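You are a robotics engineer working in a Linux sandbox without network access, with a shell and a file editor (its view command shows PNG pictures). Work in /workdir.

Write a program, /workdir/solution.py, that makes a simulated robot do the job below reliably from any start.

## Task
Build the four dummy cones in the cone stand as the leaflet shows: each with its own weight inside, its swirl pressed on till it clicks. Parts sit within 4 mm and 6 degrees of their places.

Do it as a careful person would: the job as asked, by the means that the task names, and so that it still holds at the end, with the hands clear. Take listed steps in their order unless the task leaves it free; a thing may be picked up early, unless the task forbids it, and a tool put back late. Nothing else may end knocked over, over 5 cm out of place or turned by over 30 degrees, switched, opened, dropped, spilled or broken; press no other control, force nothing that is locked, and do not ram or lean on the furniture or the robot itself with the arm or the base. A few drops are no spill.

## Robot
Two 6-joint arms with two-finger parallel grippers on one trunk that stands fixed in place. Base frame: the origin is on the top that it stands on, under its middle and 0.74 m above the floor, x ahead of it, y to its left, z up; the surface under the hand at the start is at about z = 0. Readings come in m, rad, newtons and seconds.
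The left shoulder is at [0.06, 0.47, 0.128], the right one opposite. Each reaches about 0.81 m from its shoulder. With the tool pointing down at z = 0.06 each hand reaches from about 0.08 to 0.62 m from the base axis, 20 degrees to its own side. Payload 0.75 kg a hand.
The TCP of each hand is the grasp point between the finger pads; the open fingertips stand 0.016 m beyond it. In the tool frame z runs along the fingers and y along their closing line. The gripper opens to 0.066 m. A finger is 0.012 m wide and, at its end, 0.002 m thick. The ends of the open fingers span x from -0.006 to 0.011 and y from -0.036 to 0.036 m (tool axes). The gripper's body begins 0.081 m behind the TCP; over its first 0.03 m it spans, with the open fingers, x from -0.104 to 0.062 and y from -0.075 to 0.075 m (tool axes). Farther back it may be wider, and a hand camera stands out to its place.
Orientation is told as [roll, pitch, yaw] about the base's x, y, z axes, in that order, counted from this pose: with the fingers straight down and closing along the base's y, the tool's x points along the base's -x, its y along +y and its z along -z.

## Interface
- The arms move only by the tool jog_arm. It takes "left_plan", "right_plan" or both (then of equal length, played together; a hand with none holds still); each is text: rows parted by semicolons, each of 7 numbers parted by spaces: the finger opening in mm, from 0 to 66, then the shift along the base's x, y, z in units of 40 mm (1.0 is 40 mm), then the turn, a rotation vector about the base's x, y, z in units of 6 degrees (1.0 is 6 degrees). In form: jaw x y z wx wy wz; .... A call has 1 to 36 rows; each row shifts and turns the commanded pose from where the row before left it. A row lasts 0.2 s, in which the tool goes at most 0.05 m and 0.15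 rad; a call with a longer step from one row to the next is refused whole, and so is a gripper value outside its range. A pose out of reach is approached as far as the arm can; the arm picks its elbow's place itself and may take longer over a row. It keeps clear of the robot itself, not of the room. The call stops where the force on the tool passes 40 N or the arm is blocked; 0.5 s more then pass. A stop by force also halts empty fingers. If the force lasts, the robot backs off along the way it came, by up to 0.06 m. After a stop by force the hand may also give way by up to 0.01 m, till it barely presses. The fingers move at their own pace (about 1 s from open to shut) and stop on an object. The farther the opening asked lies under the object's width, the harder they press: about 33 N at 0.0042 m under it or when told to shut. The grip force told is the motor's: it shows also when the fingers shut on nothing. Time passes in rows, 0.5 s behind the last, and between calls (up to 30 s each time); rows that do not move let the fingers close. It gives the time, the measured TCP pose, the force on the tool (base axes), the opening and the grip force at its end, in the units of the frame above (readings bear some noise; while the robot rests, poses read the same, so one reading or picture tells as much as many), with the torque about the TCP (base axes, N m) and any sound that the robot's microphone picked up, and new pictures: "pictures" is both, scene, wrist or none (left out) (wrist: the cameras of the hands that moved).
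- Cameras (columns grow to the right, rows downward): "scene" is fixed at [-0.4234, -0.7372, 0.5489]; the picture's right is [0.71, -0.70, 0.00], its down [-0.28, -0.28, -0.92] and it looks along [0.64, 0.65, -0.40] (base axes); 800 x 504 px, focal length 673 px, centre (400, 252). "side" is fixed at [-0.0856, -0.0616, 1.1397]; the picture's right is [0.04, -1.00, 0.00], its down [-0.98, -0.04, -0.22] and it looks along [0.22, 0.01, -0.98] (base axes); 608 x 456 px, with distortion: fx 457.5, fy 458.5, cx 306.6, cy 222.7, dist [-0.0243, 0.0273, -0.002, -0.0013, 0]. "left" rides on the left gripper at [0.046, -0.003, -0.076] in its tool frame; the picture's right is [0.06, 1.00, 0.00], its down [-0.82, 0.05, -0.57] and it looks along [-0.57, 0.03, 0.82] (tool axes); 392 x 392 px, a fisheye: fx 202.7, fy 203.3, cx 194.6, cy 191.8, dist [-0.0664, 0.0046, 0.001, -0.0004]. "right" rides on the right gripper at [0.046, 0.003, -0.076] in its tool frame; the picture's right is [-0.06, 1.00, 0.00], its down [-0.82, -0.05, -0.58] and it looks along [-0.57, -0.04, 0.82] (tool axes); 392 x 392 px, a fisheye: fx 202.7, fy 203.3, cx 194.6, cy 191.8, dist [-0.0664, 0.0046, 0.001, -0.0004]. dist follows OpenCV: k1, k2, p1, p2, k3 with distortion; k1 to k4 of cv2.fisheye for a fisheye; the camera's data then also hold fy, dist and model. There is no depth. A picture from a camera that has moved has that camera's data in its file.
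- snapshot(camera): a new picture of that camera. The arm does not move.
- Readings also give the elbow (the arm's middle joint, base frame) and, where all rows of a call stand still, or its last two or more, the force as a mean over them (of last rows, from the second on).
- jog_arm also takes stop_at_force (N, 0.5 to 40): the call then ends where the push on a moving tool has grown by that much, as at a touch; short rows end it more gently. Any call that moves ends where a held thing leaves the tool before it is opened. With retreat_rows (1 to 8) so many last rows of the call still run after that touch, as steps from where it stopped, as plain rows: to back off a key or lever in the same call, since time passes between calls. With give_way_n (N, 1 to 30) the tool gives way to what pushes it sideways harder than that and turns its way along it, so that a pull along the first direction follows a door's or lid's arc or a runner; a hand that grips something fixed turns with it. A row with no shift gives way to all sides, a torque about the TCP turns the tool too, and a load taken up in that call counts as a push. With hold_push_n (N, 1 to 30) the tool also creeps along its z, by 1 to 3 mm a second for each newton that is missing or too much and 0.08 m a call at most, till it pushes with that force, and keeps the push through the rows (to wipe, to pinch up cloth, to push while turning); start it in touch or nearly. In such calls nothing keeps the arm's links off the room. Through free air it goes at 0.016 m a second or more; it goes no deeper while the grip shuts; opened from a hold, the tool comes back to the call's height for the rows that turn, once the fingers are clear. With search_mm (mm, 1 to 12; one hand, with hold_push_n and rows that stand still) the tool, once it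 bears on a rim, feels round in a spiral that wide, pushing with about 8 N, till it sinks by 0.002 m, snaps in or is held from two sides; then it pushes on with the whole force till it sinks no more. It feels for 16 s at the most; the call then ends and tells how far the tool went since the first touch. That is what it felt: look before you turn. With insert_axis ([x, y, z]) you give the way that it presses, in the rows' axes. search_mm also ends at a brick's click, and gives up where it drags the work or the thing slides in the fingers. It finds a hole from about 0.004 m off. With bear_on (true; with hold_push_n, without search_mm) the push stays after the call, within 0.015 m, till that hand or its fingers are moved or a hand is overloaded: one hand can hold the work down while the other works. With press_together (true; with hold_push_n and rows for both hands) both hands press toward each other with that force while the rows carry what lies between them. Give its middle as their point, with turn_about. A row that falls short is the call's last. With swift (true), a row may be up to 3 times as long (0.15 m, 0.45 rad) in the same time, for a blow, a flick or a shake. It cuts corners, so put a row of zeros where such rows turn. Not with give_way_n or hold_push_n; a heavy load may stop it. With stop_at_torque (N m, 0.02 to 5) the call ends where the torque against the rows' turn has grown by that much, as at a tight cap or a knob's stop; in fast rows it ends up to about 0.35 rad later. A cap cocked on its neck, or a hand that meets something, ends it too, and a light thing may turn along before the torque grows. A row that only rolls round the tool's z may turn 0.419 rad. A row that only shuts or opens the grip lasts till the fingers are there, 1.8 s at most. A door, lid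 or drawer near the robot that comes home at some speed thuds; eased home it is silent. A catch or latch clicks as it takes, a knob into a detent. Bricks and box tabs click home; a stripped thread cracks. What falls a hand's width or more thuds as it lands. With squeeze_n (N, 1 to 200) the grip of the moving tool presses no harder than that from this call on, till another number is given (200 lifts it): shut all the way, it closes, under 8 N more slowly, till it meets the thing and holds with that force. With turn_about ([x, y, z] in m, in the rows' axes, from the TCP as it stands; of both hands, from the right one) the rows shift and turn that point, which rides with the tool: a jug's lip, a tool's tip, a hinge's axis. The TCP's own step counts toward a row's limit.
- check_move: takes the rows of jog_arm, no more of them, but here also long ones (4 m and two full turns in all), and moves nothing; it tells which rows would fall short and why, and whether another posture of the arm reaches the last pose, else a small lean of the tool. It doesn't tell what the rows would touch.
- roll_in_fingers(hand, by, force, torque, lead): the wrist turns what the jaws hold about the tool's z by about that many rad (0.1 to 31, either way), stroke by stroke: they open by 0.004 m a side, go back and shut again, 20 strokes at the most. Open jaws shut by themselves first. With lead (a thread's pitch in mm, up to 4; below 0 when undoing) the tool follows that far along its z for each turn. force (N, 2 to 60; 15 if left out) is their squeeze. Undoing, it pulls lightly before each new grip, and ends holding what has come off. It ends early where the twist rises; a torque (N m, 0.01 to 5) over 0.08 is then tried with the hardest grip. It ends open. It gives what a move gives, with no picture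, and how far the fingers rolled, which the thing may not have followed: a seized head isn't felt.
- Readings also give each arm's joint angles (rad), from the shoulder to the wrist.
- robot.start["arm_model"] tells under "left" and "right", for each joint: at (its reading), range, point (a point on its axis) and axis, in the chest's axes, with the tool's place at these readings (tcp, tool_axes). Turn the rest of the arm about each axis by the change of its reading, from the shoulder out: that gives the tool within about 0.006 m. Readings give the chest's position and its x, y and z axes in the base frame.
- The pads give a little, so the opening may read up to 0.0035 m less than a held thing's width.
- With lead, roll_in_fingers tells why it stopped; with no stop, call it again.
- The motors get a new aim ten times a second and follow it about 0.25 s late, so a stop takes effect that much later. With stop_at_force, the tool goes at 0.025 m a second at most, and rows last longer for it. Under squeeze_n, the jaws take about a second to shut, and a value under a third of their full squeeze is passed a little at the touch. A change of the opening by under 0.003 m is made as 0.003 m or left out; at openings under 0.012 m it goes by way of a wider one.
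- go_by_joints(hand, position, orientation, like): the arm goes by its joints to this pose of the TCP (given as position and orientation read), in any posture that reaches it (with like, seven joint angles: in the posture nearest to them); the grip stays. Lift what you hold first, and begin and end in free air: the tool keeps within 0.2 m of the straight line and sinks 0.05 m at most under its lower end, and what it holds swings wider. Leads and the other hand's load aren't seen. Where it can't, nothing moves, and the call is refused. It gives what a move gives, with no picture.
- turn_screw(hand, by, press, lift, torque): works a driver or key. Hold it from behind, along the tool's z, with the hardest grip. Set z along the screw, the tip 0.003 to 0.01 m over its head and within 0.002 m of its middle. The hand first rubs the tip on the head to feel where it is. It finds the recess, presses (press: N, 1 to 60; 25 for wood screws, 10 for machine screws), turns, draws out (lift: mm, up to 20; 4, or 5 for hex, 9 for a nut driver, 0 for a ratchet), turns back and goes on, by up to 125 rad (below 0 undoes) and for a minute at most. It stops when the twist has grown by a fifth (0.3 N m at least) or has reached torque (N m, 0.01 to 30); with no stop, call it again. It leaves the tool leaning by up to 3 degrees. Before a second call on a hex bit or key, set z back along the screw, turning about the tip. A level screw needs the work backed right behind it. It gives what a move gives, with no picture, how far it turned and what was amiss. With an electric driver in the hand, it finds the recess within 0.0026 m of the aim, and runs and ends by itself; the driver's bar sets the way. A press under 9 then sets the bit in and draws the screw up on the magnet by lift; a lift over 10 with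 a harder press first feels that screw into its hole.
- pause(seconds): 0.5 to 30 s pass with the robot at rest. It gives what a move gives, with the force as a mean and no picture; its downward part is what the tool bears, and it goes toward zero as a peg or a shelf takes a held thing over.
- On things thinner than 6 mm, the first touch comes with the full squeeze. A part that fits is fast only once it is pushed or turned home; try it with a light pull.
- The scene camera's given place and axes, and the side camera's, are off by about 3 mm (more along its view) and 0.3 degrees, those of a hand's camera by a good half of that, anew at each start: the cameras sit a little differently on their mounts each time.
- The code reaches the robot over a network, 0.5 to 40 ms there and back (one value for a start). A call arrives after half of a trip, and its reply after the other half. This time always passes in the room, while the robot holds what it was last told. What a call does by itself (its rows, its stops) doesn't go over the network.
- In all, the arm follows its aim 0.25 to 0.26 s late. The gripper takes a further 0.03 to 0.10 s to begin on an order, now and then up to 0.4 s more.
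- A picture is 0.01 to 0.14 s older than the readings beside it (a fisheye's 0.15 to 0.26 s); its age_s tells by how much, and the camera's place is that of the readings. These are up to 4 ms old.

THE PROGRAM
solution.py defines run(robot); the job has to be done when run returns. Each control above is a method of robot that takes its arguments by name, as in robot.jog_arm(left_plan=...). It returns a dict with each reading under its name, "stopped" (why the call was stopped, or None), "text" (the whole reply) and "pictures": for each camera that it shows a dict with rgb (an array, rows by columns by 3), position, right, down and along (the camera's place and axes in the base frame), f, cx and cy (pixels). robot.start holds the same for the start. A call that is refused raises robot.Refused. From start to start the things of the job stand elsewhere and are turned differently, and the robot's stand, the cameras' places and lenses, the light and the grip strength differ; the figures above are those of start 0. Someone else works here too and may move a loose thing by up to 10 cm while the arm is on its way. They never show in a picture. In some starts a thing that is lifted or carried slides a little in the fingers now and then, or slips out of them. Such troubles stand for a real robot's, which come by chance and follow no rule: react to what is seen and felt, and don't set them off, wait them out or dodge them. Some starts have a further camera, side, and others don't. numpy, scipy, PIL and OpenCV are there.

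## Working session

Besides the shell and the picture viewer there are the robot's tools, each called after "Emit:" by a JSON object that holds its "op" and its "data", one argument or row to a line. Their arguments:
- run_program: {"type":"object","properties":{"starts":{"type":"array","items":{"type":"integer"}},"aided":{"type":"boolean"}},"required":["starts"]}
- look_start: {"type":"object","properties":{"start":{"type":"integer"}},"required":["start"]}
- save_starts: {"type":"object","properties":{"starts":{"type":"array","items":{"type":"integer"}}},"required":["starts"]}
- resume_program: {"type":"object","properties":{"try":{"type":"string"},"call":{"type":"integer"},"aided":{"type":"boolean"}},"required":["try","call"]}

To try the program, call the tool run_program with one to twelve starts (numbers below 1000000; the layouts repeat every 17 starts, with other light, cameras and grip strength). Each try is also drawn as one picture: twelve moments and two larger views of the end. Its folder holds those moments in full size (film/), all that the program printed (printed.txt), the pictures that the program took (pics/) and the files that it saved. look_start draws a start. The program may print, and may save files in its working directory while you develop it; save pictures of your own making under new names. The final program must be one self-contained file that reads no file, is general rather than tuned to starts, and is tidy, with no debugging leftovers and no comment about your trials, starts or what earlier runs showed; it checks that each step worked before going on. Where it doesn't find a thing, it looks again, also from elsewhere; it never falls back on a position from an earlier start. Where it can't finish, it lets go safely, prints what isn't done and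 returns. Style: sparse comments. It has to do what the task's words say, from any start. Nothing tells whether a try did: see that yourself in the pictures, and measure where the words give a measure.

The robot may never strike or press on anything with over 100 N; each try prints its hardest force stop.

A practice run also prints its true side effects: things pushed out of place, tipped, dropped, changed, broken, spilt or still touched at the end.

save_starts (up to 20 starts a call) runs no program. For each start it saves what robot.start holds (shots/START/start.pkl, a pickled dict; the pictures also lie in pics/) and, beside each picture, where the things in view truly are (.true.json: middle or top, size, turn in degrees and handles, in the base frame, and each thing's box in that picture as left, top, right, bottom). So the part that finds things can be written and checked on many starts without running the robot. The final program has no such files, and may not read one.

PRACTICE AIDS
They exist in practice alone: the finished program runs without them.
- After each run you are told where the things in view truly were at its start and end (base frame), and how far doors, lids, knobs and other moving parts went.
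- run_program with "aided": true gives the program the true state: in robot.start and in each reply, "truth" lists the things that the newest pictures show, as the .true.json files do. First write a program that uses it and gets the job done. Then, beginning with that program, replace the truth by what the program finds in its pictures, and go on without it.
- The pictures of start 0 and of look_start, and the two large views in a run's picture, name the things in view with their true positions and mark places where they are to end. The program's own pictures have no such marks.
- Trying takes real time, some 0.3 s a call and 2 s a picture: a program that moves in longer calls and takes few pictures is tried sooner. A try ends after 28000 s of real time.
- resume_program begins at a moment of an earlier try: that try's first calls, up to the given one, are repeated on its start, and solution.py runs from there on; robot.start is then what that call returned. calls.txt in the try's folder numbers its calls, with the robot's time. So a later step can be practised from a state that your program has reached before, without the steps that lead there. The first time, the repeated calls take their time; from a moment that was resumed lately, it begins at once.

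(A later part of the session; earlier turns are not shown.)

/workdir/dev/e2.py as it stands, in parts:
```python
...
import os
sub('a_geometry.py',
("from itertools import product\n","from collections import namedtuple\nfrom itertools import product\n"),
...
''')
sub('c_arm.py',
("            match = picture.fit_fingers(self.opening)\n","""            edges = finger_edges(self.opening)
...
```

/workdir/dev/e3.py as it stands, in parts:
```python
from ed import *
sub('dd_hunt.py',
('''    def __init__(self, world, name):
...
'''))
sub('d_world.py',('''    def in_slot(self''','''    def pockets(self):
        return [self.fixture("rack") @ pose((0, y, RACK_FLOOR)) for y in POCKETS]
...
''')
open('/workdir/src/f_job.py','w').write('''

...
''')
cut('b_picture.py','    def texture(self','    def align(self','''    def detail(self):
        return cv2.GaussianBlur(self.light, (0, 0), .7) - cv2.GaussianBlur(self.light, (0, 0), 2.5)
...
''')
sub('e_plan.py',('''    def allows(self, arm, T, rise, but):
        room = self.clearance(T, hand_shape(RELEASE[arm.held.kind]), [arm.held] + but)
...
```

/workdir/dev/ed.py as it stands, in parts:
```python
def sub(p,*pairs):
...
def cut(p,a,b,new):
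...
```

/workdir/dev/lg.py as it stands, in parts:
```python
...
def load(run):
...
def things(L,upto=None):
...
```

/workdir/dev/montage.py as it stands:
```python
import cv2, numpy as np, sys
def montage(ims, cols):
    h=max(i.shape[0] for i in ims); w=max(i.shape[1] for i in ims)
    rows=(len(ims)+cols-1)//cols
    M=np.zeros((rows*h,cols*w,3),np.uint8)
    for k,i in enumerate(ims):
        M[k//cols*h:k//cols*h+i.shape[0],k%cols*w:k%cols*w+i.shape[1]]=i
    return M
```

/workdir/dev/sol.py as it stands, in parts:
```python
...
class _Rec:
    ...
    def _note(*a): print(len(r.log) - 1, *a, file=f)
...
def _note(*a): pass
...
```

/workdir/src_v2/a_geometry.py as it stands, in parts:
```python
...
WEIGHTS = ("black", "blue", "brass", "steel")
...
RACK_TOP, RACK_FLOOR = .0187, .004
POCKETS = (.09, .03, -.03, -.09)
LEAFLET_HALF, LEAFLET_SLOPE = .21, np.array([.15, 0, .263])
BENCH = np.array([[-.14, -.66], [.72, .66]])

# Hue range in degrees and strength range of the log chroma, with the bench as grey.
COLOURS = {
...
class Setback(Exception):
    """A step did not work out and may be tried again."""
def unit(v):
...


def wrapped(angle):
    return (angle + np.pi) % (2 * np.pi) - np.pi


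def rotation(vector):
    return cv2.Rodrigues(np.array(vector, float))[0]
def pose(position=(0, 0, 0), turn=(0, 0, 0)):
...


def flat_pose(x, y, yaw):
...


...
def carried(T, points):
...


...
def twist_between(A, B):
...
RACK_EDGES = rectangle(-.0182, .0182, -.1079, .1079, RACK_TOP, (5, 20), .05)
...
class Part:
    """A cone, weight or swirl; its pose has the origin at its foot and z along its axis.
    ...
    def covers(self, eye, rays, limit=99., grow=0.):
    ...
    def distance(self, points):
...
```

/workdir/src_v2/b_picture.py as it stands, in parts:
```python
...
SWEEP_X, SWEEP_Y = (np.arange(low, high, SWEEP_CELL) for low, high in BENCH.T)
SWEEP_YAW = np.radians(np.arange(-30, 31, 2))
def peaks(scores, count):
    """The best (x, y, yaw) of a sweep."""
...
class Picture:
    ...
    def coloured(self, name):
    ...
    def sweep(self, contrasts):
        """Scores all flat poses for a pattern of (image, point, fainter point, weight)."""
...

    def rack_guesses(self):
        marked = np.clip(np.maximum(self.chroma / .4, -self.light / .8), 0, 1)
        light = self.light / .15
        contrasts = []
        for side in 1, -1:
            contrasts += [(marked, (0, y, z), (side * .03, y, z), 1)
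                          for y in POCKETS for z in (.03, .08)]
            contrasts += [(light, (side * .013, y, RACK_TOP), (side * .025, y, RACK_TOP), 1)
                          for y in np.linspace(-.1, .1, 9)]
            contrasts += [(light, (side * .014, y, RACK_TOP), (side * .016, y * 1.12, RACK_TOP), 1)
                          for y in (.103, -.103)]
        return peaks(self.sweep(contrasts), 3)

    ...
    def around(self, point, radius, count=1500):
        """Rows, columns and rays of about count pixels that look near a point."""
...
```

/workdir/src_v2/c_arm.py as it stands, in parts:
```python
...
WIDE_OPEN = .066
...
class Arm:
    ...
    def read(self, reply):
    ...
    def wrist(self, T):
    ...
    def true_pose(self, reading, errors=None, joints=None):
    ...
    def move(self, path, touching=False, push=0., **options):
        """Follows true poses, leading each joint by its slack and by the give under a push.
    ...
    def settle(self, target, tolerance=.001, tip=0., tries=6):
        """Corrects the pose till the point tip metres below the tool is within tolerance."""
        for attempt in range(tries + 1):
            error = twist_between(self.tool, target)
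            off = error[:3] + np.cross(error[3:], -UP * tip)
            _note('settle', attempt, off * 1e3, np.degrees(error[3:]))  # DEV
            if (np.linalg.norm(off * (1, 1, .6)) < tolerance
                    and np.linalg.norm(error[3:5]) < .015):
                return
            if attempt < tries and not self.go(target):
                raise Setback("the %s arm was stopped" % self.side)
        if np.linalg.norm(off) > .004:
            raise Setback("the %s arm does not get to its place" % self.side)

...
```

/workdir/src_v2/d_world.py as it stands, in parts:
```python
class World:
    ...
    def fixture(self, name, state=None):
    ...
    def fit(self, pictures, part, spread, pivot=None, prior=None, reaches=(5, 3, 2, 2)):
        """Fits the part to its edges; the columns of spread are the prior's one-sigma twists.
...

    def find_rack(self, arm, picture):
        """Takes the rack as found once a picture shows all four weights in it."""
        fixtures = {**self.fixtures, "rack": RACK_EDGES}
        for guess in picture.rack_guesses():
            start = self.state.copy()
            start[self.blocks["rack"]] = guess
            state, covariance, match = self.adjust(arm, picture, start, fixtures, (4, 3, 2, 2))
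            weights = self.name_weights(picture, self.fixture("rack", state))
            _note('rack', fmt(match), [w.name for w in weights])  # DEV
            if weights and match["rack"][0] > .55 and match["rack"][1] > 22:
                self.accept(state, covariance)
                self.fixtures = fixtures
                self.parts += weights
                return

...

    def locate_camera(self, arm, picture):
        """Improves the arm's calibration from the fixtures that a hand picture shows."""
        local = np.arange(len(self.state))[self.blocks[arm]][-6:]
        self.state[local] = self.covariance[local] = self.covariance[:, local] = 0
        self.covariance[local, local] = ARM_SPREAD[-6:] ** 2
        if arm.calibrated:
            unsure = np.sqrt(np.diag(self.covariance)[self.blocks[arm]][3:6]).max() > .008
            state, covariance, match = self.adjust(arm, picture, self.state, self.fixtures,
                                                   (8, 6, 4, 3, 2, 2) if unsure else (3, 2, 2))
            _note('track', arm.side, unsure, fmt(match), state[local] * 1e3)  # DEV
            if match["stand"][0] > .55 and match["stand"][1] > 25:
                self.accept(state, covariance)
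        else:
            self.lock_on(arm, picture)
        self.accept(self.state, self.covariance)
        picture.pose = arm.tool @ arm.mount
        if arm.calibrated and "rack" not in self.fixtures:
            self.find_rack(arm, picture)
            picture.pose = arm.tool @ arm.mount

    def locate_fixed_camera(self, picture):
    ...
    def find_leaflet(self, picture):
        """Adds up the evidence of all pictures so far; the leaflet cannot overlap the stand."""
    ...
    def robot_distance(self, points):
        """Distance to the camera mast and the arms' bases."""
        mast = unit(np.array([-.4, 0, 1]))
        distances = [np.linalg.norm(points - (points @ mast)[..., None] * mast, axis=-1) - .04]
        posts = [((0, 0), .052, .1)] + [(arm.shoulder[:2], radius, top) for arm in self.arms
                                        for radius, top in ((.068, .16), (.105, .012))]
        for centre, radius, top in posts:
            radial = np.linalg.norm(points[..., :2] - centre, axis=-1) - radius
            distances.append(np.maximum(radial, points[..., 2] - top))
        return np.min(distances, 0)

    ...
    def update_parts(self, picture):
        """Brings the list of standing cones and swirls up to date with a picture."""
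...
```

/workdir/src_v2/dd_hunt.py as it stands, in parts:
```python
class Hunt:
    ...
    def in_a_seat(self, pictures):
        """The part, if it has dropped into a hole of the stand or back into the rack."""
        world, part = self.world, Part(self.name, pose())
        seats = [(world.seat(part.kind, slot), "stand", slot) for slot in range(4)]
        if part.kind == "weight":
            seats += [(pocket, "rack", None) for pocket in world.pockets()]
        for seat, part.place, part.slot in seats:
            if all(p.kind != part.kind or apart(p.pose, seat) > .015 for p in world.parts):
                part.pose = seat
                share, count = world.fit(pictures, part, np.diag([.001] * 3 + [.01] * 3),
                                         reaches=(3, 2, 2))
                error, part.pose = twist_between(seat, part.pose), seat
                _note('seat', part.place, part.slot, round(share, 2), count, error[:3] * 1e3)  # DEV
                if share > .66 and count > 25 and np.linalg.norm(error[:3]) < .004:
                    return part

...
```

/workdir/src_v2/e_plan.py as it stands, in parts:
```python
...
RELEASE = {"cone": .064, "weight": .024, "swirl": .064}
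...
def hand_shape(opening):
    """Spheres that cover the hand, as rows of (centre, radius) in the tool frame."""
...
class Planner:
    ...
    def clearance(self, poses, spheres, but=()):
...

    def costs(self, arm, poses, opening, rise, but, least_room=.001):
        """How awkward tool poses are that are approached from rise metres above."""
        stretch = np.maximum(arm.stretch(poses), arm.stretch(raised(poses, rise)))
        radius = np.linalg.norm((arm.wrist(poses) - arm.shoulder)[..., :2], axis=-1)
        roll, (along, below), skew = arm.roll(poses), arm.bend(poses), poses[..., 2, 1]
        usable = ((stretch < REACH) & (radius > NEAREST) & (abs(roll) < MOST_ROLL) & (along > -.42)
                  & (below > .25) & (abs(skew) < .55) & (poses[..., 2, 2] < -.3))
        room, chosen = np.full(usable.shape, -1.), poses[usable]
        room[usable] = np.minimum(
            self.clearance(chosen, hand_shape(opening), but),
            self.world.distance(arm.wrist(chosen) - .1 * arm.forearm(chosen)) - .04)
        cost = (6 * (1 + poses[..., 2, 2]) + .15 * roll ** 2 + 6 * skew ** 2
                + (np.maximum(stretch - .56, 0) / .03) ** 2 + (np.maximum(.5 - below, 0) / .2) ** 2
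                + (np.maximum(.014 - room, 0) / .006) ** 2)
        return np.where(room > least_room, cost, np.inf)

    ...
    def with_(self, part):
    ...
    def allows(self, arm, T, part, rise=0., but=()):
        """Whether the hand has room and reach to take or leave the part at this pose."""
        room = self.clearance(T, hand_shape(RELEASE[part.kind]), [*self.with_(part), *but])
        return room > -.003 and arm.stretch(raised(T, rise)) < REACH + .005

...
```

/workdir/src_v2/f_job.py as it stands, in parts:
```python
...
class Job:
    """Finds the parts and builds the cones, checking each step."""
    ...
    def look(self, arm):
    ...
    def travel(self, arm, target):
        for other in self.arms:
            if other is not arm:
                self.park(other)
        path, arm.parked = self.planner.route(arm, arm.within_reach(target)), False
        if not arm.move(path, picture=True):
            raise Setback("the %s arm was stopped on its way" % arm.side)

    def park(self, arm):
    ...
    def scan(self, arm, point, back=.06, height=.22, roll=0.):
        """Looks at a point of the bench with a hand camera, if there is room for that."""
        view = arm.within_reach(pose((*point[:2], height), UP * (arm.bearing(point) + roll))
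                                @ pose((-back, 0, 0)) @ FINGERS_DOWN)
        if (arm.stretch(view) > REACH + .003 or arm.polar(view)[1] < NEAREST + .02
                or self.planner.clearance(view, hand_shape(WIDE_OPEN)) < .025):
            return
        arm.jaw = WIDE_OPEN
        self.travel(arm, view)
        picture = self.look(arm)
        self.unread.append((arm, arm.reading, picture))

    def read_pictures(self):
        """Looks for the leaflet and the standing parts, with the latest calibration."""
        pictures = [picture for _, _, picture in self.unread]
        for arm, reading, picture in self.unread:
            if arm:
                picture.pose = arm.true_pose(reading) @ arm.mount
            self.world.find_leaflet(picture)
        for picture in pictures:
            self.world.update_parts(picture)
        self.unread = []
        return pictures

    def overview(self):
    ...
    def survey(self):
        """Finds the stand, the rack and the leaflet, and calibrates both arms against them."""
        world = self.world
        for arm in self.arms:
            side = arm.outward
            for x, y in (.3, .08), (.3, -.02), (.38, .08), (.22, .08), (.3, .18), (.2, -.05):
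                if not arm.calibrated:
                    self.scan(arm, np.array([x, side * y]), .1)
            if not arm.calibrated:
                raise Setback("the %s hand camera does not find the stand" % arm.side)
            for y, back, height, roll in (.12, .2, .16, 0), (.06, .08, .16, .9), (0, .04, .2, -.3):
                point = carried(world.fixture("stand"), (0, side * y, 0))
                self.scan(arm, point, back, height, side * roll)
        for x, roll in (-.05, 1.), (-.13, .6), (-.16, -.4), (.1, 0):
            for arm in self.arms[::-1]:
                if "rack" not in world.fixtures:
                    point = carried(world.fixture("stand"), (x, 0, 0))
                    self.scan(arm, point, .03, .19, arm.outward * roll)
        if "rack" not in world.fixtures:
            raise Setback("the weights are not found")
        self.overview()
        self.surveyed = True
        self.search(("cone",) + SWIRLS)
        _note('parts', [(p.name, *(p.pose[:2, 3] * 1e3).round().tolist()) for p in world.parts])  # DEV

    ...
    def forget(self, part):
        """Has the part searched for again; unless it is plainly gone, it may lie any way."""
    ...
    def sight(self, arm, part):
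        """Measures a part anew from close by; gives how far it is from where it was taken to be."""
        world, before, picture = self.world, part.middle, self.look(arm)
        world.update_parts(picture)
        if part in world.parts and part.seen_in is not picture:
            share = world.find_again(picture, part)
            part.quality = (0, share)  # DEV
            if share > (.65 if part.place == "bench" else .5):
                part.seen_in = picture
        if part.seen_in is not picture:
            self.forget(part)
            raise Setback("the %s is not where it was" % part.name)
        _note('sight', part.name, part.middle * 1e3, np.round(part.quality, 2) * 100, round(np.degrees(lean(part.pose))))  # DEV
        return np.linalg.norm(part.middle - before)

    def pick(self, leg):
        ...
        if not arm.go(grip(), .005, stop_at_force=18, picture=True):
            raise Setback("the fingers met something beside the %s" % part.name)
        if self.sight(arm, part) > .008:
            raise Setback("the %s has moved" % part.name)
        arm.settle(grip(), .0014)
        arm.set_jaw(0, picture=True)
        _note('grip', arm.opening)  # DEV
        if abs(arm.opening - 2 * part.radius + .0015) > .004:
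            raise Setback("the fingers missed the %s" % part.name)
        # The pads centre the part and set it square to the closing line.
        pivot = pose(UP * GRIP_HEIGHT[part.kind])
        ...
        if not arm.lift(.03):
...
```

```bash
cd /workdir/dev && python3 - <<'E'
from ed import *
cut('d_world.py',"    def find_rack(self, arm, picture):","    def locate_camera(",'''    def find_rack(self, pictures):
        """Takes the rack as found once the pictures show all four weights in it."""
        for guess in peaks(sum(picture.rack_scores() for picture in pictures), 3):
            self.parts = weights = self.name_weights(pictures, flat_pose(*guess))
            spread = np.diag([.004, .004, .0005, .005, .005, .001])
            shares = [self.fit(pictures, weight, spread)[0] for weight in weights]
            if weights and np.median(shares) > .55:
                feet = np.array([weight.pose[:2, 3] for weight in weights])
                (along, centre), misfit = np.polyfit(POCKETS, feet, 1, full=True)[:2]
                _note('rack', [w.name for w in weights], np.round(shares, 2).tolist(), (centre - guess[:2]) * 1e3, np.sqrt(misfit) * 1e3)  # DEV
                if misfit.sum() < .005 ** 2:
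                    block = self.blocks["rack"]
                    self.state[block] = *centre, np.arctan2(-along[0], along[1])
                    self.covariance[block, block] = np.diag([.001, .0005, .01]) ** 2
                    self.fixtures["rack"] = RACK_EDGES
                    for weight, pocket in zip(weights, self.pockets()):
                        weight.pose = pocket
                    return
        self.parts = []

    @staticmethod
    def name_weights(pictures, rack):
        """The weights in the rack, told apart by their colours; none if that is not plain."""
        posts = [Part("steel", rack @ pose((0, y, RACK_FLOOR))) for y in POCKETS]
        counts, totals = np.zeros((4, 4)), np.full((4, 1), 10)
        for picture in pictures:
            masks = np.stack([picture.coloured(name) for name in WEIGHTS], -1)
            for count, total, post in zip(counts, totals, posts):
                rows, columns, rays = picture.around(post.middle, .06)
                own = post.covers(picture.eye, rays, grow=-.003)
                own &= picture.clear[rows, columns] > 0
                for other in posts:
                    if other is not post:
                        own &= ~other.covers(picture.eye, rays)
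                count += masks[rows, columns][own].sum(0)
                total += own.sum()
        pockets, names = linear_sum_assignment(-counts / totals)
        _note('votes', (counts / totals * 10).ravel())  # DEV
        if (counts / totals)[pockets, names].min() < .35:
            return []
        return [Part(WEIGHTS[n], posts[p].pose, "rack") for p, n in zip(pockets, names)]

''')
sub('d_world.py',('''        picture.pose = arm.tool @ arm.mount
        if arm.calibrated and "rack" not in self.fixtures:
            self.find_rack(arm, picture)
            picture.pose = arm.tool @ arm.mount
''','''        picture.pose = arm.tool @ arm.mount
'''),
('''        mast = unit(np.array([-.4, 0, 1]))
        distances = [np.linalg.norm(points - (points @ mast)[..., None] * mast, axis=-1) - .04]
''','''        distances = [np.linalg.norm(np.cross(points - MAST_FOOT, MAST_AXIS), axis=-1) - .04]
'''))
sub('a_geometry.py',("BENCH = np.array([[-.14, -.66], [.72, .66]])\n","BENCH = np.array([[-.14, -.66], [.72, .66]])\nMAST_FOOT, MAST_AXIS = (.02, 0, 0), (-.305, 0, .952)\n"),
('''def wrapped(angle):
    return (angle + np.pi) % (2 * np.pi) - np.pi


''',''))
sub('b_picture.py',("    def rack_guesses(self):","    def rack_scores(self):"),
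('''                          for y in (.103, -.103)]
        return peaks(self.sweep(contrasts), 3)''','''                          for y in (.103, -.103)]
        return self.sweep(contrasts)'''))
sub('c_arm.py',("            if (np.linalg.norm(off * (1, 1, .6)) < tolerance\n","            if (np.linalg.norm(off * (1, 1, .6)) < tolerance * (1 + attempt / 6)\n"))
sub('e_plan.py',('''        room, chosen = np.full(usable.shape, -1.), poses[usable]
        room[usable] = np.minimum(
            self.clearance(chosen, hand_shape(opening), but),
            self.world.distance(arm.wrist(chosen) - .1 * arm.forearm(chosen)) - .04)
''','''        room = np.full(usable.shape, -1.)
        room[usable] = self.room(arm, poses[usable], opening, but)
'''),
('''    def costs(self''','''    def room(self, arm, poses, opening, but=()):
        """The clearance of the empty hand and the forearm."""
        forearm = arm.wrist(poses) - np.multiply.outer([0, .06, .12], arm.forearm(poses))
        return np.minimum(self.clearance(poses, hand_shape(opening), but),
                          self.world.distance(forearm).min(0) - .048)

    def costs(self'''),
('''        room = self.clearance(T, hand_shape(RELEASE[part.kind]), [*self.with_(part), *but])
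''','''        room = self.room(arm, T, RELEASE[part.kind], [*self.with_(part), *but])
'''))
sub('f_job.py',("or self.planner.clearance(view, hand_shape(WIDE_OPEN)) < .025):","or self.planner.room(arm, view, WIDE_OPEN) < .025):"),
('''        if not arm.move(path, picture=True):
            raise Setback("the %s arm was stopped on its way" % arm.side)
''','''        if not arm.move(path, picture=True) and (
                arm.reply["stopped"] or abs(twist_between(arm.tool, path[-1])[:3]).max() > .02):
            raise Setback("the %s arm was stopped on its way" % arm.side)
'''),
('''    def read_pictures(self):
        """Looks for the leaflet and the standing parts, with the latest calibration."""
        pictures = [picture for _, _, picture in self.unread]
        for arm, reading, picture in self.unread:
            if arm:
                picture.pose = arm.true_pose(reading) @ arm.mount
            self.world.find_leaflet(picture)
        for picture in pictures:
            self.world.update_parts(picture)
        self.unread = []
        return pictures
''','''    def posed_pictures(self):
        """The pictures that have not been read yet, posed with the latest calibration."""
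        for arm, reading, picture in self.unread:
            if arm:
                picture.pose = arm.true_pose(reading) @ arm.mount
        return [picture for _, _, picture in self.unread]

    def read_pictures(self):
        """Looks for the leaflet and the standing parts."""
        pictures, self.unread = self.posed_pictures(), []
        for picture in pictures:
            self.world.find_leaflet(picture)
        for picture in pictures:
            self.world.update_parts(picture)
        return pictures
'''),
('''        for x, roll in (-.05, 1.), (-.13, .6), (-.16, -.4), (.1, 0):
            for arm in self.arms[::-1]:
                if "rack" not in world.fixtures:
                    point = carried(world.fixture("stand"), (x, 0, 0))
                    self.scan(arm, point, .03, .19, arm.outward * roll)
''','''        for (x, roll), arm in product(((-.05, 1.), (-.13, .6), (-.16, -.4)), self.arms[::-1]):
            if "rack" not in world.fixtures:
                point = carried(world.fixture("stand"), (x, 0, 0))
                self.scan(arm, point, .03, .19, arm.outward * roll)
                world.find_rack(self.posed_pictures())
'''),
('''            if share > (.65 if part.place == "bench" else .5):
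''','''            if share > {"bench": .65, "rack": .38}.get(part.place, .5):
'''),
('''            raise Setback("the fingers missed the %s" % part.name)''','''            self.forget(part)
            raise Setback("the fingers missed the %s" % part.name)'''))
sub('dd_hunt.py',("if share > .66 and count > 25","if share > .58 and count > 25"))
E
grep -n wrapped ../src/*.py; bash build.sh
cat > t14.py <<'E'
from lg import *
import glob,time
k=int(sys.argv[1])
for d in sorted(glob.glob('/workdir/runs/01[0156]_start*'))[k::2]:
    run=d.split('/')[-1]; L,rb=load(run); J=Job(rb); W=J.world; out=[]
    sol._note=lambda *a: out.append(a) if a[0] in ('rack','votes') else None
    for a in J.arms: a.picture()
    for i,(n,kw,r,dt) in enumerate(L):
        if n=='snapshot' and kw['camera']=='scene' or len(J.unread)>=8: break
        if n=='jog_arm' and not isinstance(r,str):
            for s in r.get('pictures') or {}:
                a=J.arms[s=='right']; a.read(r); J.unread.append((a,a.reading,J.look(a)))
    t=time.time(); W.find_rack(J.posed_pictures())
    T=np.array([x['centre'] for x in things(L,i) if 'weight' in x['name']]).mean(0)
    print(run,len(J.unread),'rel stand',(W.state[-3:]-W.state[-6:-3])*[1e3,1e3,57],'true',(W.state[-3:-1]-T[:2])*1e3,len(out),out[-1][1:],np.sort(out[0][1])[::-1][[3,4]],round(time.time()-t,1))
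E
(OMP_NUM_THREADS=1 python3 t14.py 0 > /tmp/a0 2>&1 & OMP_NUM_THREADS=1 python3 t14.py 1 >/tmp/a1 2>&1; wait); cat /tmp/a0 /tmp/a1 | sed "s/\['blue', 'steel', 'black', 'brass'\]/OK/"
```

```text
010_start0 8 rel stand [-134.8   -1.8    0.2] true [-4.   0.4] 2 (OK, [0.8, 0.64, 0.72, 0.74], array([ 1. , -3.6]), array([0.5, 0.3])) [6.9 1. ] 1.7
010_start10 8 rel stand [-134.3    0.1    0. ] true [-4. -2.] 2 (OK, [0.79, 0.75, 0.74, 0.77], array([-1., -2.]), array([0.4, 0.4])) [6.6 1.3] 1.6
010_start12 8 rel stand [-134.5    0.2    0.1] true [ 6.9 -0.2] 2 (OK, [0.68, 0.66, 0.6, 0.65], array([-0.1,  1.8]), array([0.4, 0.5])) [7.5 1.8] 1.8
010_start3 8 rel stand [-134.5    0.1    0.2] true [ 6.6 -1.5] 2 (OK, [0.79, 0.68, 0.74, 0.83], array([-2.4, -1.5]), array([0.4, 0.4])) [7.  2.2] 1.9
010_start9 8 rel stand [-134.6   -0.2    0.1] true [ 4.9 -0.4] 2 (OK, [0.67, 0.74, 0.69, 0.81], array([-0.1, -2.4]), array([0.3, 0.5])) [6.7 1.9] 1.9
011_start17 8 rel stand [-135.    -2.1   -0. ] true [-4.1 -1.4] 2 (OK, [0.8, 0.67, 0.69, 0.81], array([0.9, 2.6]), array([0.1, 0.2])) [7.2 1.2] 1.8
011_start19 8 rel stand [-134.5   -0.5    0.1] true [2.  3.1] 2 (OK, [0.83, 0.75, 0.68, 0.77], array([-3. , -4.9]), array([0.4, 0.6])) [6.8 2.8] 1.8
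011_start21 8 rel stand [-134.8   -0.     0.1] true [-1.5  1. ] 2 (OK, [0.79, 0.65, 0.75, 0.87], array([-0.5, -1. ]), array([0.1, 0.6])) [7.2 1.3] 1.7
011_start23 8 rel stand [-134.9    0.9    0.2] true [1.4 1.3] 2 (OK, [0.8, 0.7, 0.69, 0.81], array([0.4, 1.3]), array([0.2, 0.3])) [8.5 0.7] 1.7
011_start25 8 rel stand [-134.7    1.1   -0.1] true [ 4.1 -4.7] 2 (OK, [0.78, 0.71, 0.77, 0.8], array([-0.9,  1.3]), array([0.1, 0.4])) [7.5 0.9] 1.6
011_start27 8 rel stand [-134.7    0.7   -0.1] true [-2.3 -2.3] 2 (OK, [0.79, 0.75, 0.77, 0.77], array([-3.3, -2.3]), array([0. , 0.4])) [6.1 2. ] 1.6
015_start29 8 rel stand [-134.3    0.     0.1] true [ 7.5 -1.1] 2 (OK, [0.72, 0.68, 0.62, 0.77], array([0.5, 0.9]), array([0.7, 0.7])) [7.1 1.4] 1.6
016_start21 8 rel stand [-340.   -51.4   -0.1] true [-205.  -50.] 3 (array([0.1, 0. , 0. , 9.7, 0.3, 0. , 0. , 9.6, 0.2, 0. , 0. , 9.5, 0.2, 0. , 0. , 9.6]),) [9.5 0.3] 1.5
010_start1 8 rel stand [-135.1   -0.1    0.1] true [ 6.3 -1.6] 2 (OK, [0.86, 0.72, 0.77, 0.75], array([ 1.3, -1.6]), array([0.2, 0.7])) [7.3 1.5] 1.7
010_start11 8 rel stand [-134.8   -0.8    0.1] true [3.8 0.1] 2 (OK, [0.75, 0.65, 0.69, 0.75], array([0.8, 4.1]), array([0.6, 0. ])) [7.2 1.4] 1.6
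010_start2 8 rel stand [-134.5   -1.4    0.1] true [1.8 2.6] 2 (OK, [0.69, 0.71, 0.68, 0.79], array([0.8, 2.6]), array([0.6, 0.4])) [7.6 1.1] 1.6
010_start7 8 rel stand [-134.7    0.4   -0. ] true [ 5.5 -0.3] 2 (OK, [0.75, 0.7, 0.76, 0.79], array([ 0.5, -0.3]), array([0.2, 0.7])) [7.4 1.2] 1.9
011_start13 8 rel stand [-134.6    0.9   -0. ] true [ 2.5 -1.6] 2 (OK, [0.8, 0.74, 0.76, 0.85], array([-0.5,  0.4]), array([0.1, 0.5])) [8.2 0.8] 1.8
011_start18 8 rel stand [-134.8   -0.4    0. ] true [ 7.6 -1.6] 2 (OK, [0.81, 0.64, 0.76, 0.74], array([-1.4, -1.6]), array([0.5, 0.7])) [7.1 1.3] 1.8
011_start20 8 rel stand [-134.4    0.1   -0. ] true [ 6.4 -1.7] 2 (OK, [0.78, 0.72, 0.75, 0.81], array([-2.6, -1.7]), array([0.5, 0.4])) [6.7 2.1] 1.8
011_start22 8 rel stand [-134.6    0.2    0.1] true [2.  0.5] 3 (OK, [0.78, 0.67, 0.71, 0.81], array([-1. ,  0.5]), array([0.2, 0.4])) [9.4 0.3] 1.8
011_start24 8 rel stand [-134.5    0.6    0.1] true [ 4.6 -0.4] 2 (OK, [0.76, 0.69, 0.73, 0.78], array([-0.4, -0.4]), array([0. , 0.5])) [7.5 1. ] 1.6
011_start26 8 rel stand [-134.5    0.    -0. ] true [ 4.6 -0.3] 2 (OK, [0.76, 0.75, 0.76, 0.82], array([-0.4, -2.3]), array([0.3, 0.3])) [7.2 1.2] 1.7
015_start28 8 rel stand [-135.    -0.9    0.2] true [4.5 0.2] 2 (OK, [0.8, 0.67, 0.68, 0.81], array([ 1.5, -3.8]), array([0.3, 0.1])) [6.8 1.5] 1.6
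016_start18 8 rel stand [-134.9   -0.6   -0.1] true [ 6.4 -2.2] 2 (OK, [0.81, 0.64, 0.76, 0.73], array([1.4, 1.8]), array([0.4, 0.4])) [7.3 1.2] 1.6
016_start26 8 rel stand [-134.7    0.     0. ] true [ 5.5 -0.1] 2 (OK, [0.73, 0.78, 0.76, 0.82], array([ 0.5, -2.1]), array([0.2, 0.2])) [7.3 1. ] 1.6
```

```bash
cd /workdir/dev && cat > t15.py <<'E'
from lg import *
for run in '016_start21','011_start22','011_start21':
    L,rb=load(run); J=Job(rb); W=J.world
    for a in J.arms: a.picture()
    for i,(n,kw,r,dt) in enumerate(L):
        if n=='snapshot' and kw['camera']=='scene' or len(J.unread)>=8: break
        if n=='jog_arm' and not isinstance(r,str):
            for s in r.get('pictures') or {}:
                a=J.arms[s=='right']; a.read(r); J.unread.append((a,a.reading,J.look(a)))
    P=J.posed_pictures(); SS=[p.rack_scores() for p in P]; S=sum(SS)
    for g in peaks(S,6):
        ix=(np.argmin(abs(SWEEP_YAW-g[2])),np.argmin(abs(SWEEP_X-g[0])),np.argmin(abs(SWEEP_Y-g[1])))
        print(run,(g-W.state[-6:-3])*[1e3,1e3,57],round(S[ix],2),np.array([s[ix] for s in SS]))
E
OMP_NUM_THREADS=1 python3 t15.py
```

```text
016_start21 [-84.  -15.4  -0.1] 2.74 [0.3 0.2 0.4 0.4 0.3 0.3 0.4 0.4]
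016_start21 [-84.   12.6  -0.1] 2.69 [0.3 0.2 0.5 0.4 0.3 0.2 0.4 0.3]
016_start21 [-84.  -31.4  -0.1] 2.65 [0.3 0.1 0.4 0.4 0.3 0.3 0.4 0.4]
016_start21 [-136.     0.6   -0.1] 2.61 [0.3 0.  0.7 0.4 0.  0.  0.7 0.4]
016_start21 [-84.   36.6  -0.1] 2.55 [0.3 0.3 0.4 0.4 0.3 0.2 0.4 0.3]
016_start21 [-84.   56.6  -0.1] 2.52 [0.3 0.3 0.4 0.4 0.3 0.1 0.4 0.3]
011_start22 [-85.6 -20.3  -0. ] 2.82 [0.3 0.2 0.4 0.4 0.4 0.3 0.4 0.4]
011_start22 [-133.6   -0.3    2. ] 2.81 [0.3 0.  0.6 0.4 0.3 0.1 0.6 0.4]
011_start22 [-85.6   7.7  -0. ] 2.69 [0.4 0.3 0.4 0.4 0.4 0.2 0.4 0.4]
011_start22 [-85.6  31.7  -0. ] 2.68 [0.3 0.3 0.4 0.4 0.3 0.2 0.4 0.4]
011_start22 [-85.6 -36.3  -0. ] 2.57 [0.3 0.2 0.4 0.3 0.3 0.3 0.3 0.4]
011_start22 [-85.6  47.7  -0. ] 2.5 [0.3 0.3 0.4 0.4 0.3 0.2 0.3 0.3]
011_start21 [-134.3    1.     1.8] 2.58 [0.3 0.  0.6 0.5 0.1 0.  0.6 0.4]
011_start21 [-86.3  29.   -0.2] 2.54 [0.3 0.2 0.4 0.4 0.2 0.2 0.4 0.3]
011_start21 [-86.3   5.   -0.2] 2.52 [0.3 0.2 0.4 0.3 0.3 0.2 0.4 0.4]
011_start21 [-34.3  29.   -0.2] 2.48 [0.3 0.3 0.4 0.2 0.4 0.5 0.2 0.1]
011_start21 [-86.3 -31.   -0.2] 2.47 [0.3 0.1 0.4 0.3 0.3 0.3 0.4 0.4]
011_start21 [-86.3 -15.   -0.2] 2.46 [0.3 0.2 0.4 0.3 0.3 0.2 0.4 0.4]
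```

```bash
cd /workdir/dev && python3 - <<'E'
from ed import *
sub('b_picture.py',('''        marked = np.clip(np.maximum(self.chroma / .4, -self.light / .8), 0, 1)
''','''        marked = ((self.coloured("blue") | self.coloured("brass"))
                  + .3 * self.coloured("black")).astype(np.float32)
'''),
('''            contrasts += [(marked, (0, y, z), (side * .03, y, z), 1)
''','''            contrasts += [(marked, (0, y, z), (side * .025, y + side * .025, z), 3)
'''))
sub('d_world.py',("for picture in pictures), 3):","for picture in pictures), 5):"))
E
bash build.sh; OMP_NUM_THREADS=1 python3 t15.py; (OMP_NUM_THREADS=1 python3 t14.py 0 > /tmp/a0 2>&1 & OMP_NUM_THREADS=1 python3 t14.py 1 >/tmp/a1 2>&1; wait); cat /tmp/a0 /tmp/a1 | sed "s/\['blue', 'steel', 'black', 'brass'\]/OK/" | cut -c1-130
```

```text
016_start21 [-136.     0.6   -0.1] 2.16 [0.3 0.  0.6 0.4 0.  0.  0.5 0.3]
016_start21 [-136.    56.6    1.9] 1.54 [ 0.3 -0.   0.3  0.3  0.   0.   0.4  0.2]
016_start21 [-36.  -31.4  -0.1] 1.5 [0.3 0.1 0.3 0.2 0.2 0.2 0.2 0.2]
016_start21 [-36.   32.6  -0.1] 1.43 [ 0.2 -0.1  0.2  0.3  0.2  0.2  0.2  0.1]
016_start21 [-84.  -15.4  -0.1] 1.36 [0.2 0.1 0.2 0.2 0.2 0.2 0.2 0.2]
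016_start21 [-32.   84.6  -2.1] 1.34 [0.2 0.1 0.2 0.1 0.3 0.3 0.1 0. ]
011_start22 [-133.6   -0.3   -0. ] 2.34 [0.2 0.  0.5 0.4 0.3 0.  0.5 0.4]
011_start22 [-85.6 -16.3  -0. ] 1.55 [0.2 0.1 0.2 0.2 0.2 0.2 0.2 0.2]
011_start22 [-137.6   59.7    2. ] 1.5 [0.3 0.  0.4 0.3 0.  0.  0.3 0.2]
011_start22 [-85.6  15.7  -0. ] 1.46 [0.2 0.1 0.2 0.2 0.2 0.1 0.2 0.2]
011_start22 [-85.6  -0.3  -0. ] 1.45 [0.2 0.1 0.2 0.2 0.2 0.1 0.2 0.2]
011_start22 [-85.6  43.7  -0. ] 1.44 [0.2 0.2 0.2 0.2 0.2 0.1 0.2 0.2]
011_start21 [-134.3    1.    -0.2] 2.15 [0.3 0.  0.6 0.4 0.  0.  0.6 0.3]
011_start21 [-134.3   61.     1.8] 1.57 [ 0.3 -0.   0.4  0.3  0.   0.   0.4  0.2]
011_start21 [-34.3 -31.   -0.2] 1.52 [0.3 0.2 0.3 0.1 0.2 0.2 0.1 0.1]
011_start21 [-34.3  29.   -0.2] 1.5 [0.3 0.2 0.3 0.1 0.2 0.2 0.1 0.1]
011_start21 [-34.3  89.   -0.2] 1.38 [0.2 0.2 0.3 0.1 0.2 0.3 0.1 0. ]
011_start21 [-86.3  17.    1.8] 1.34 [0.2 0.1 0.2 0.1 0.2 0.1 0.2 0.1]
010_start0 8 rel stand [-134.8   -1.9    0.2] true [-4.   0.3] 2 (OK, [0.8, 0.63, 0.71, 0.74], array([1. , 0.3]), array([0.5, 0.3]
010_start10 8 rel stand [-134.3    0.1    0. ] true [-4. -2.] 2 (OK, [0.79, 0.75, 0.74, 0.78], array([-1., -2.]), array([0.4, 0.4]
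010_start12 8 rel stand [-134.5    0.2    0.1] true [ 6.9 -0.2] 2 (OK, [0.68, 0.66, 0.6, 0.65], array([-0.1,  1.8]), array([0.4, 0
010_start3 8 rel stand [-134.5    0.1    0.2] true [ 6.6 -1.5] 2 (OK, [0.79, 0.68, 0.74, 0.83], array([-2.4, -1.5]), array([0.4, 0
010_start9 8 rel stand [-134.6   -0.2    0.1] true [ 4.9 -0.4] 2 (OK, [0.67, 0.74, 0.69, 0.81], array([-0.1, -2.4]), array([0.3, 0
011_start17 8 rel stand [-135.    -2.1   -0. ] true [-4.1 -1.4] 2 (OK, [0.8, 0.67, 0.69, 0.81], array([0.9, 2.6]), array([0.1, 0.2
011_start19 8 rel stand [-134.5   -0.7    0.1] true [2.  2.9] 2 (OK, [0.83, 0.75, 0.68, 0.77], array([-3. , -1.1]), array([0.5, 0.
011_start21 8 rel stand [-134.8    0.     0. ] true [-1.5  1.1] 2 (OK, [0.79, 0.66, 0.76, 0.89], array([-0.5, -0.9]), array([0.1, 
011_start23 8 rel stand [-134.9    0.9    0.2] true [1.4 1.3] 2 (OK, [0.8, 0.7, 0.69, 0.81], array([0.4, 1.3]), array([0.2, 0.3]))
011_start25 8 rel stand [-134.7    1.1   -0.1] true [ 4.1 -4.7] 2 (OK, [0.78, 0.71, 0.77, 0.8], array([-0.9,  1.3]), array([0.1, 0
011_start27 8 rel stand [-134.7    0.7   -0.1] true [-2.3 -2.3] 2 (OK, [0.79, 0.75, 0.77, 0.77], array([ 0.7, -2.3]), array([0.1, 
015_start29 8 rel stand [-134.5    0.     0.3] true [ 7.3 -1.1] 2 (OK, [0.71, 0.69, 0.63, 0.75], array([0.3, 0.9]), array([0.4, 0.
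016_start21 8 rel stand [-135.     0.     0.2] true [0.  1.5] 2 (OK, [0.8, 0.64, 0.75, 0.8], array([ 1. , -0.5]), array([0.1, 0.8]
010_start1 8 rel stand [-135.1   -0.1    0.1] true [ 6.3 -1.6] 2 (OK, [0.86, 0.72, 0.77, 0.75], array([ 1.3, -1.6]), array([0.2, 0
010_start11 8 rel stand [-134.8   -0.7    0.1] true [3.8 0.2] 2 (OK, [0.76, 0.65, 0.69, 0.68], array([0.8, 0.2]), array([0.6, 0.1]
010_start2 8 rel stand [-134.5   -1.     0. ] true [1.8 3. ] 2 (OK, [0.73, 0.67, 0.69, 0.79], array([-3.2, -5. ]), array([0.6, 0.2
010_start7 8 rel stand [-134.7    0.5   -0. ] true [ 5.5 -0.2] 2 (OK, [0.75, 0.71, 0.76, 0.78], array([-3.5, -4.2]), array([0.3, 0
011_start13 8 rel stand [-134.5    1.    -0.1] true [ 2.5 -1.5] 2 (OK, [0.75, 0.75, 0.77, 0.85], array([-0.5, -3.5]), array([0.1, 
011_start18 8 rel stand [-134.8   -0.4    0. ] true [ 7.6 -1.6] 2 (OK, [0.81, 0.64, 0.76, 0.74], array([-1.4, -1.6]), array([0.5, 
011_start20 8 rel stand [-134.4    0.2    0. ] true [ 6.4 -1.6] 2 (OK, [0.8, 0.72, 0.74, 0.79], array([-2.6, -5.6]), array([0.4, 0
011_start22 8 rel stand [-134.5    0.2    0.1] true [2.  0.5] 2 (OK, [0.78, 0.65, 0.72, 0.8], array([-1. ,  0.5]), array([0.2, 0.4
011_start24 8 rel stand [-134.5    0.7    0.1] true [ 4.6 -0.3] 2 (OK, [0.77, 0.7, 0.74, 0.8], array([-0.4, -4.3]), array([0.1, 0.
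011_start26 8 rel stand [-134.5    0.    -0. ] true [ 4.6 -0.3] 2 (OK, [0.76, 0.75, 0.76, 0.82], array([-0.4, -2.3]), array([0.3, 
015_start28 8 rel stand [-135.    -1.     0.2] true [4.5 0.2] 2 (OK, [0.81, 0.67, 0.67, 0.81], array([1.5, 0.2]), array([0.3, 0.1]
016_start18 8 rel stand [-134.9   -0.4   -0. ] true [ 6.4 -2.1] 2 (OK, [0.82, 0.68, 0.76, 0.7], array([ 1.4, -2.1]), array([0.2, 0
016_start26 8 rel stand [-134.7    0.     0. ] true [ 5.5 -0.1] 2 (OK, [0.73, 0.78, 0.76, 0.82], array([ 0.5, -2.1]), array([0.2, 
```

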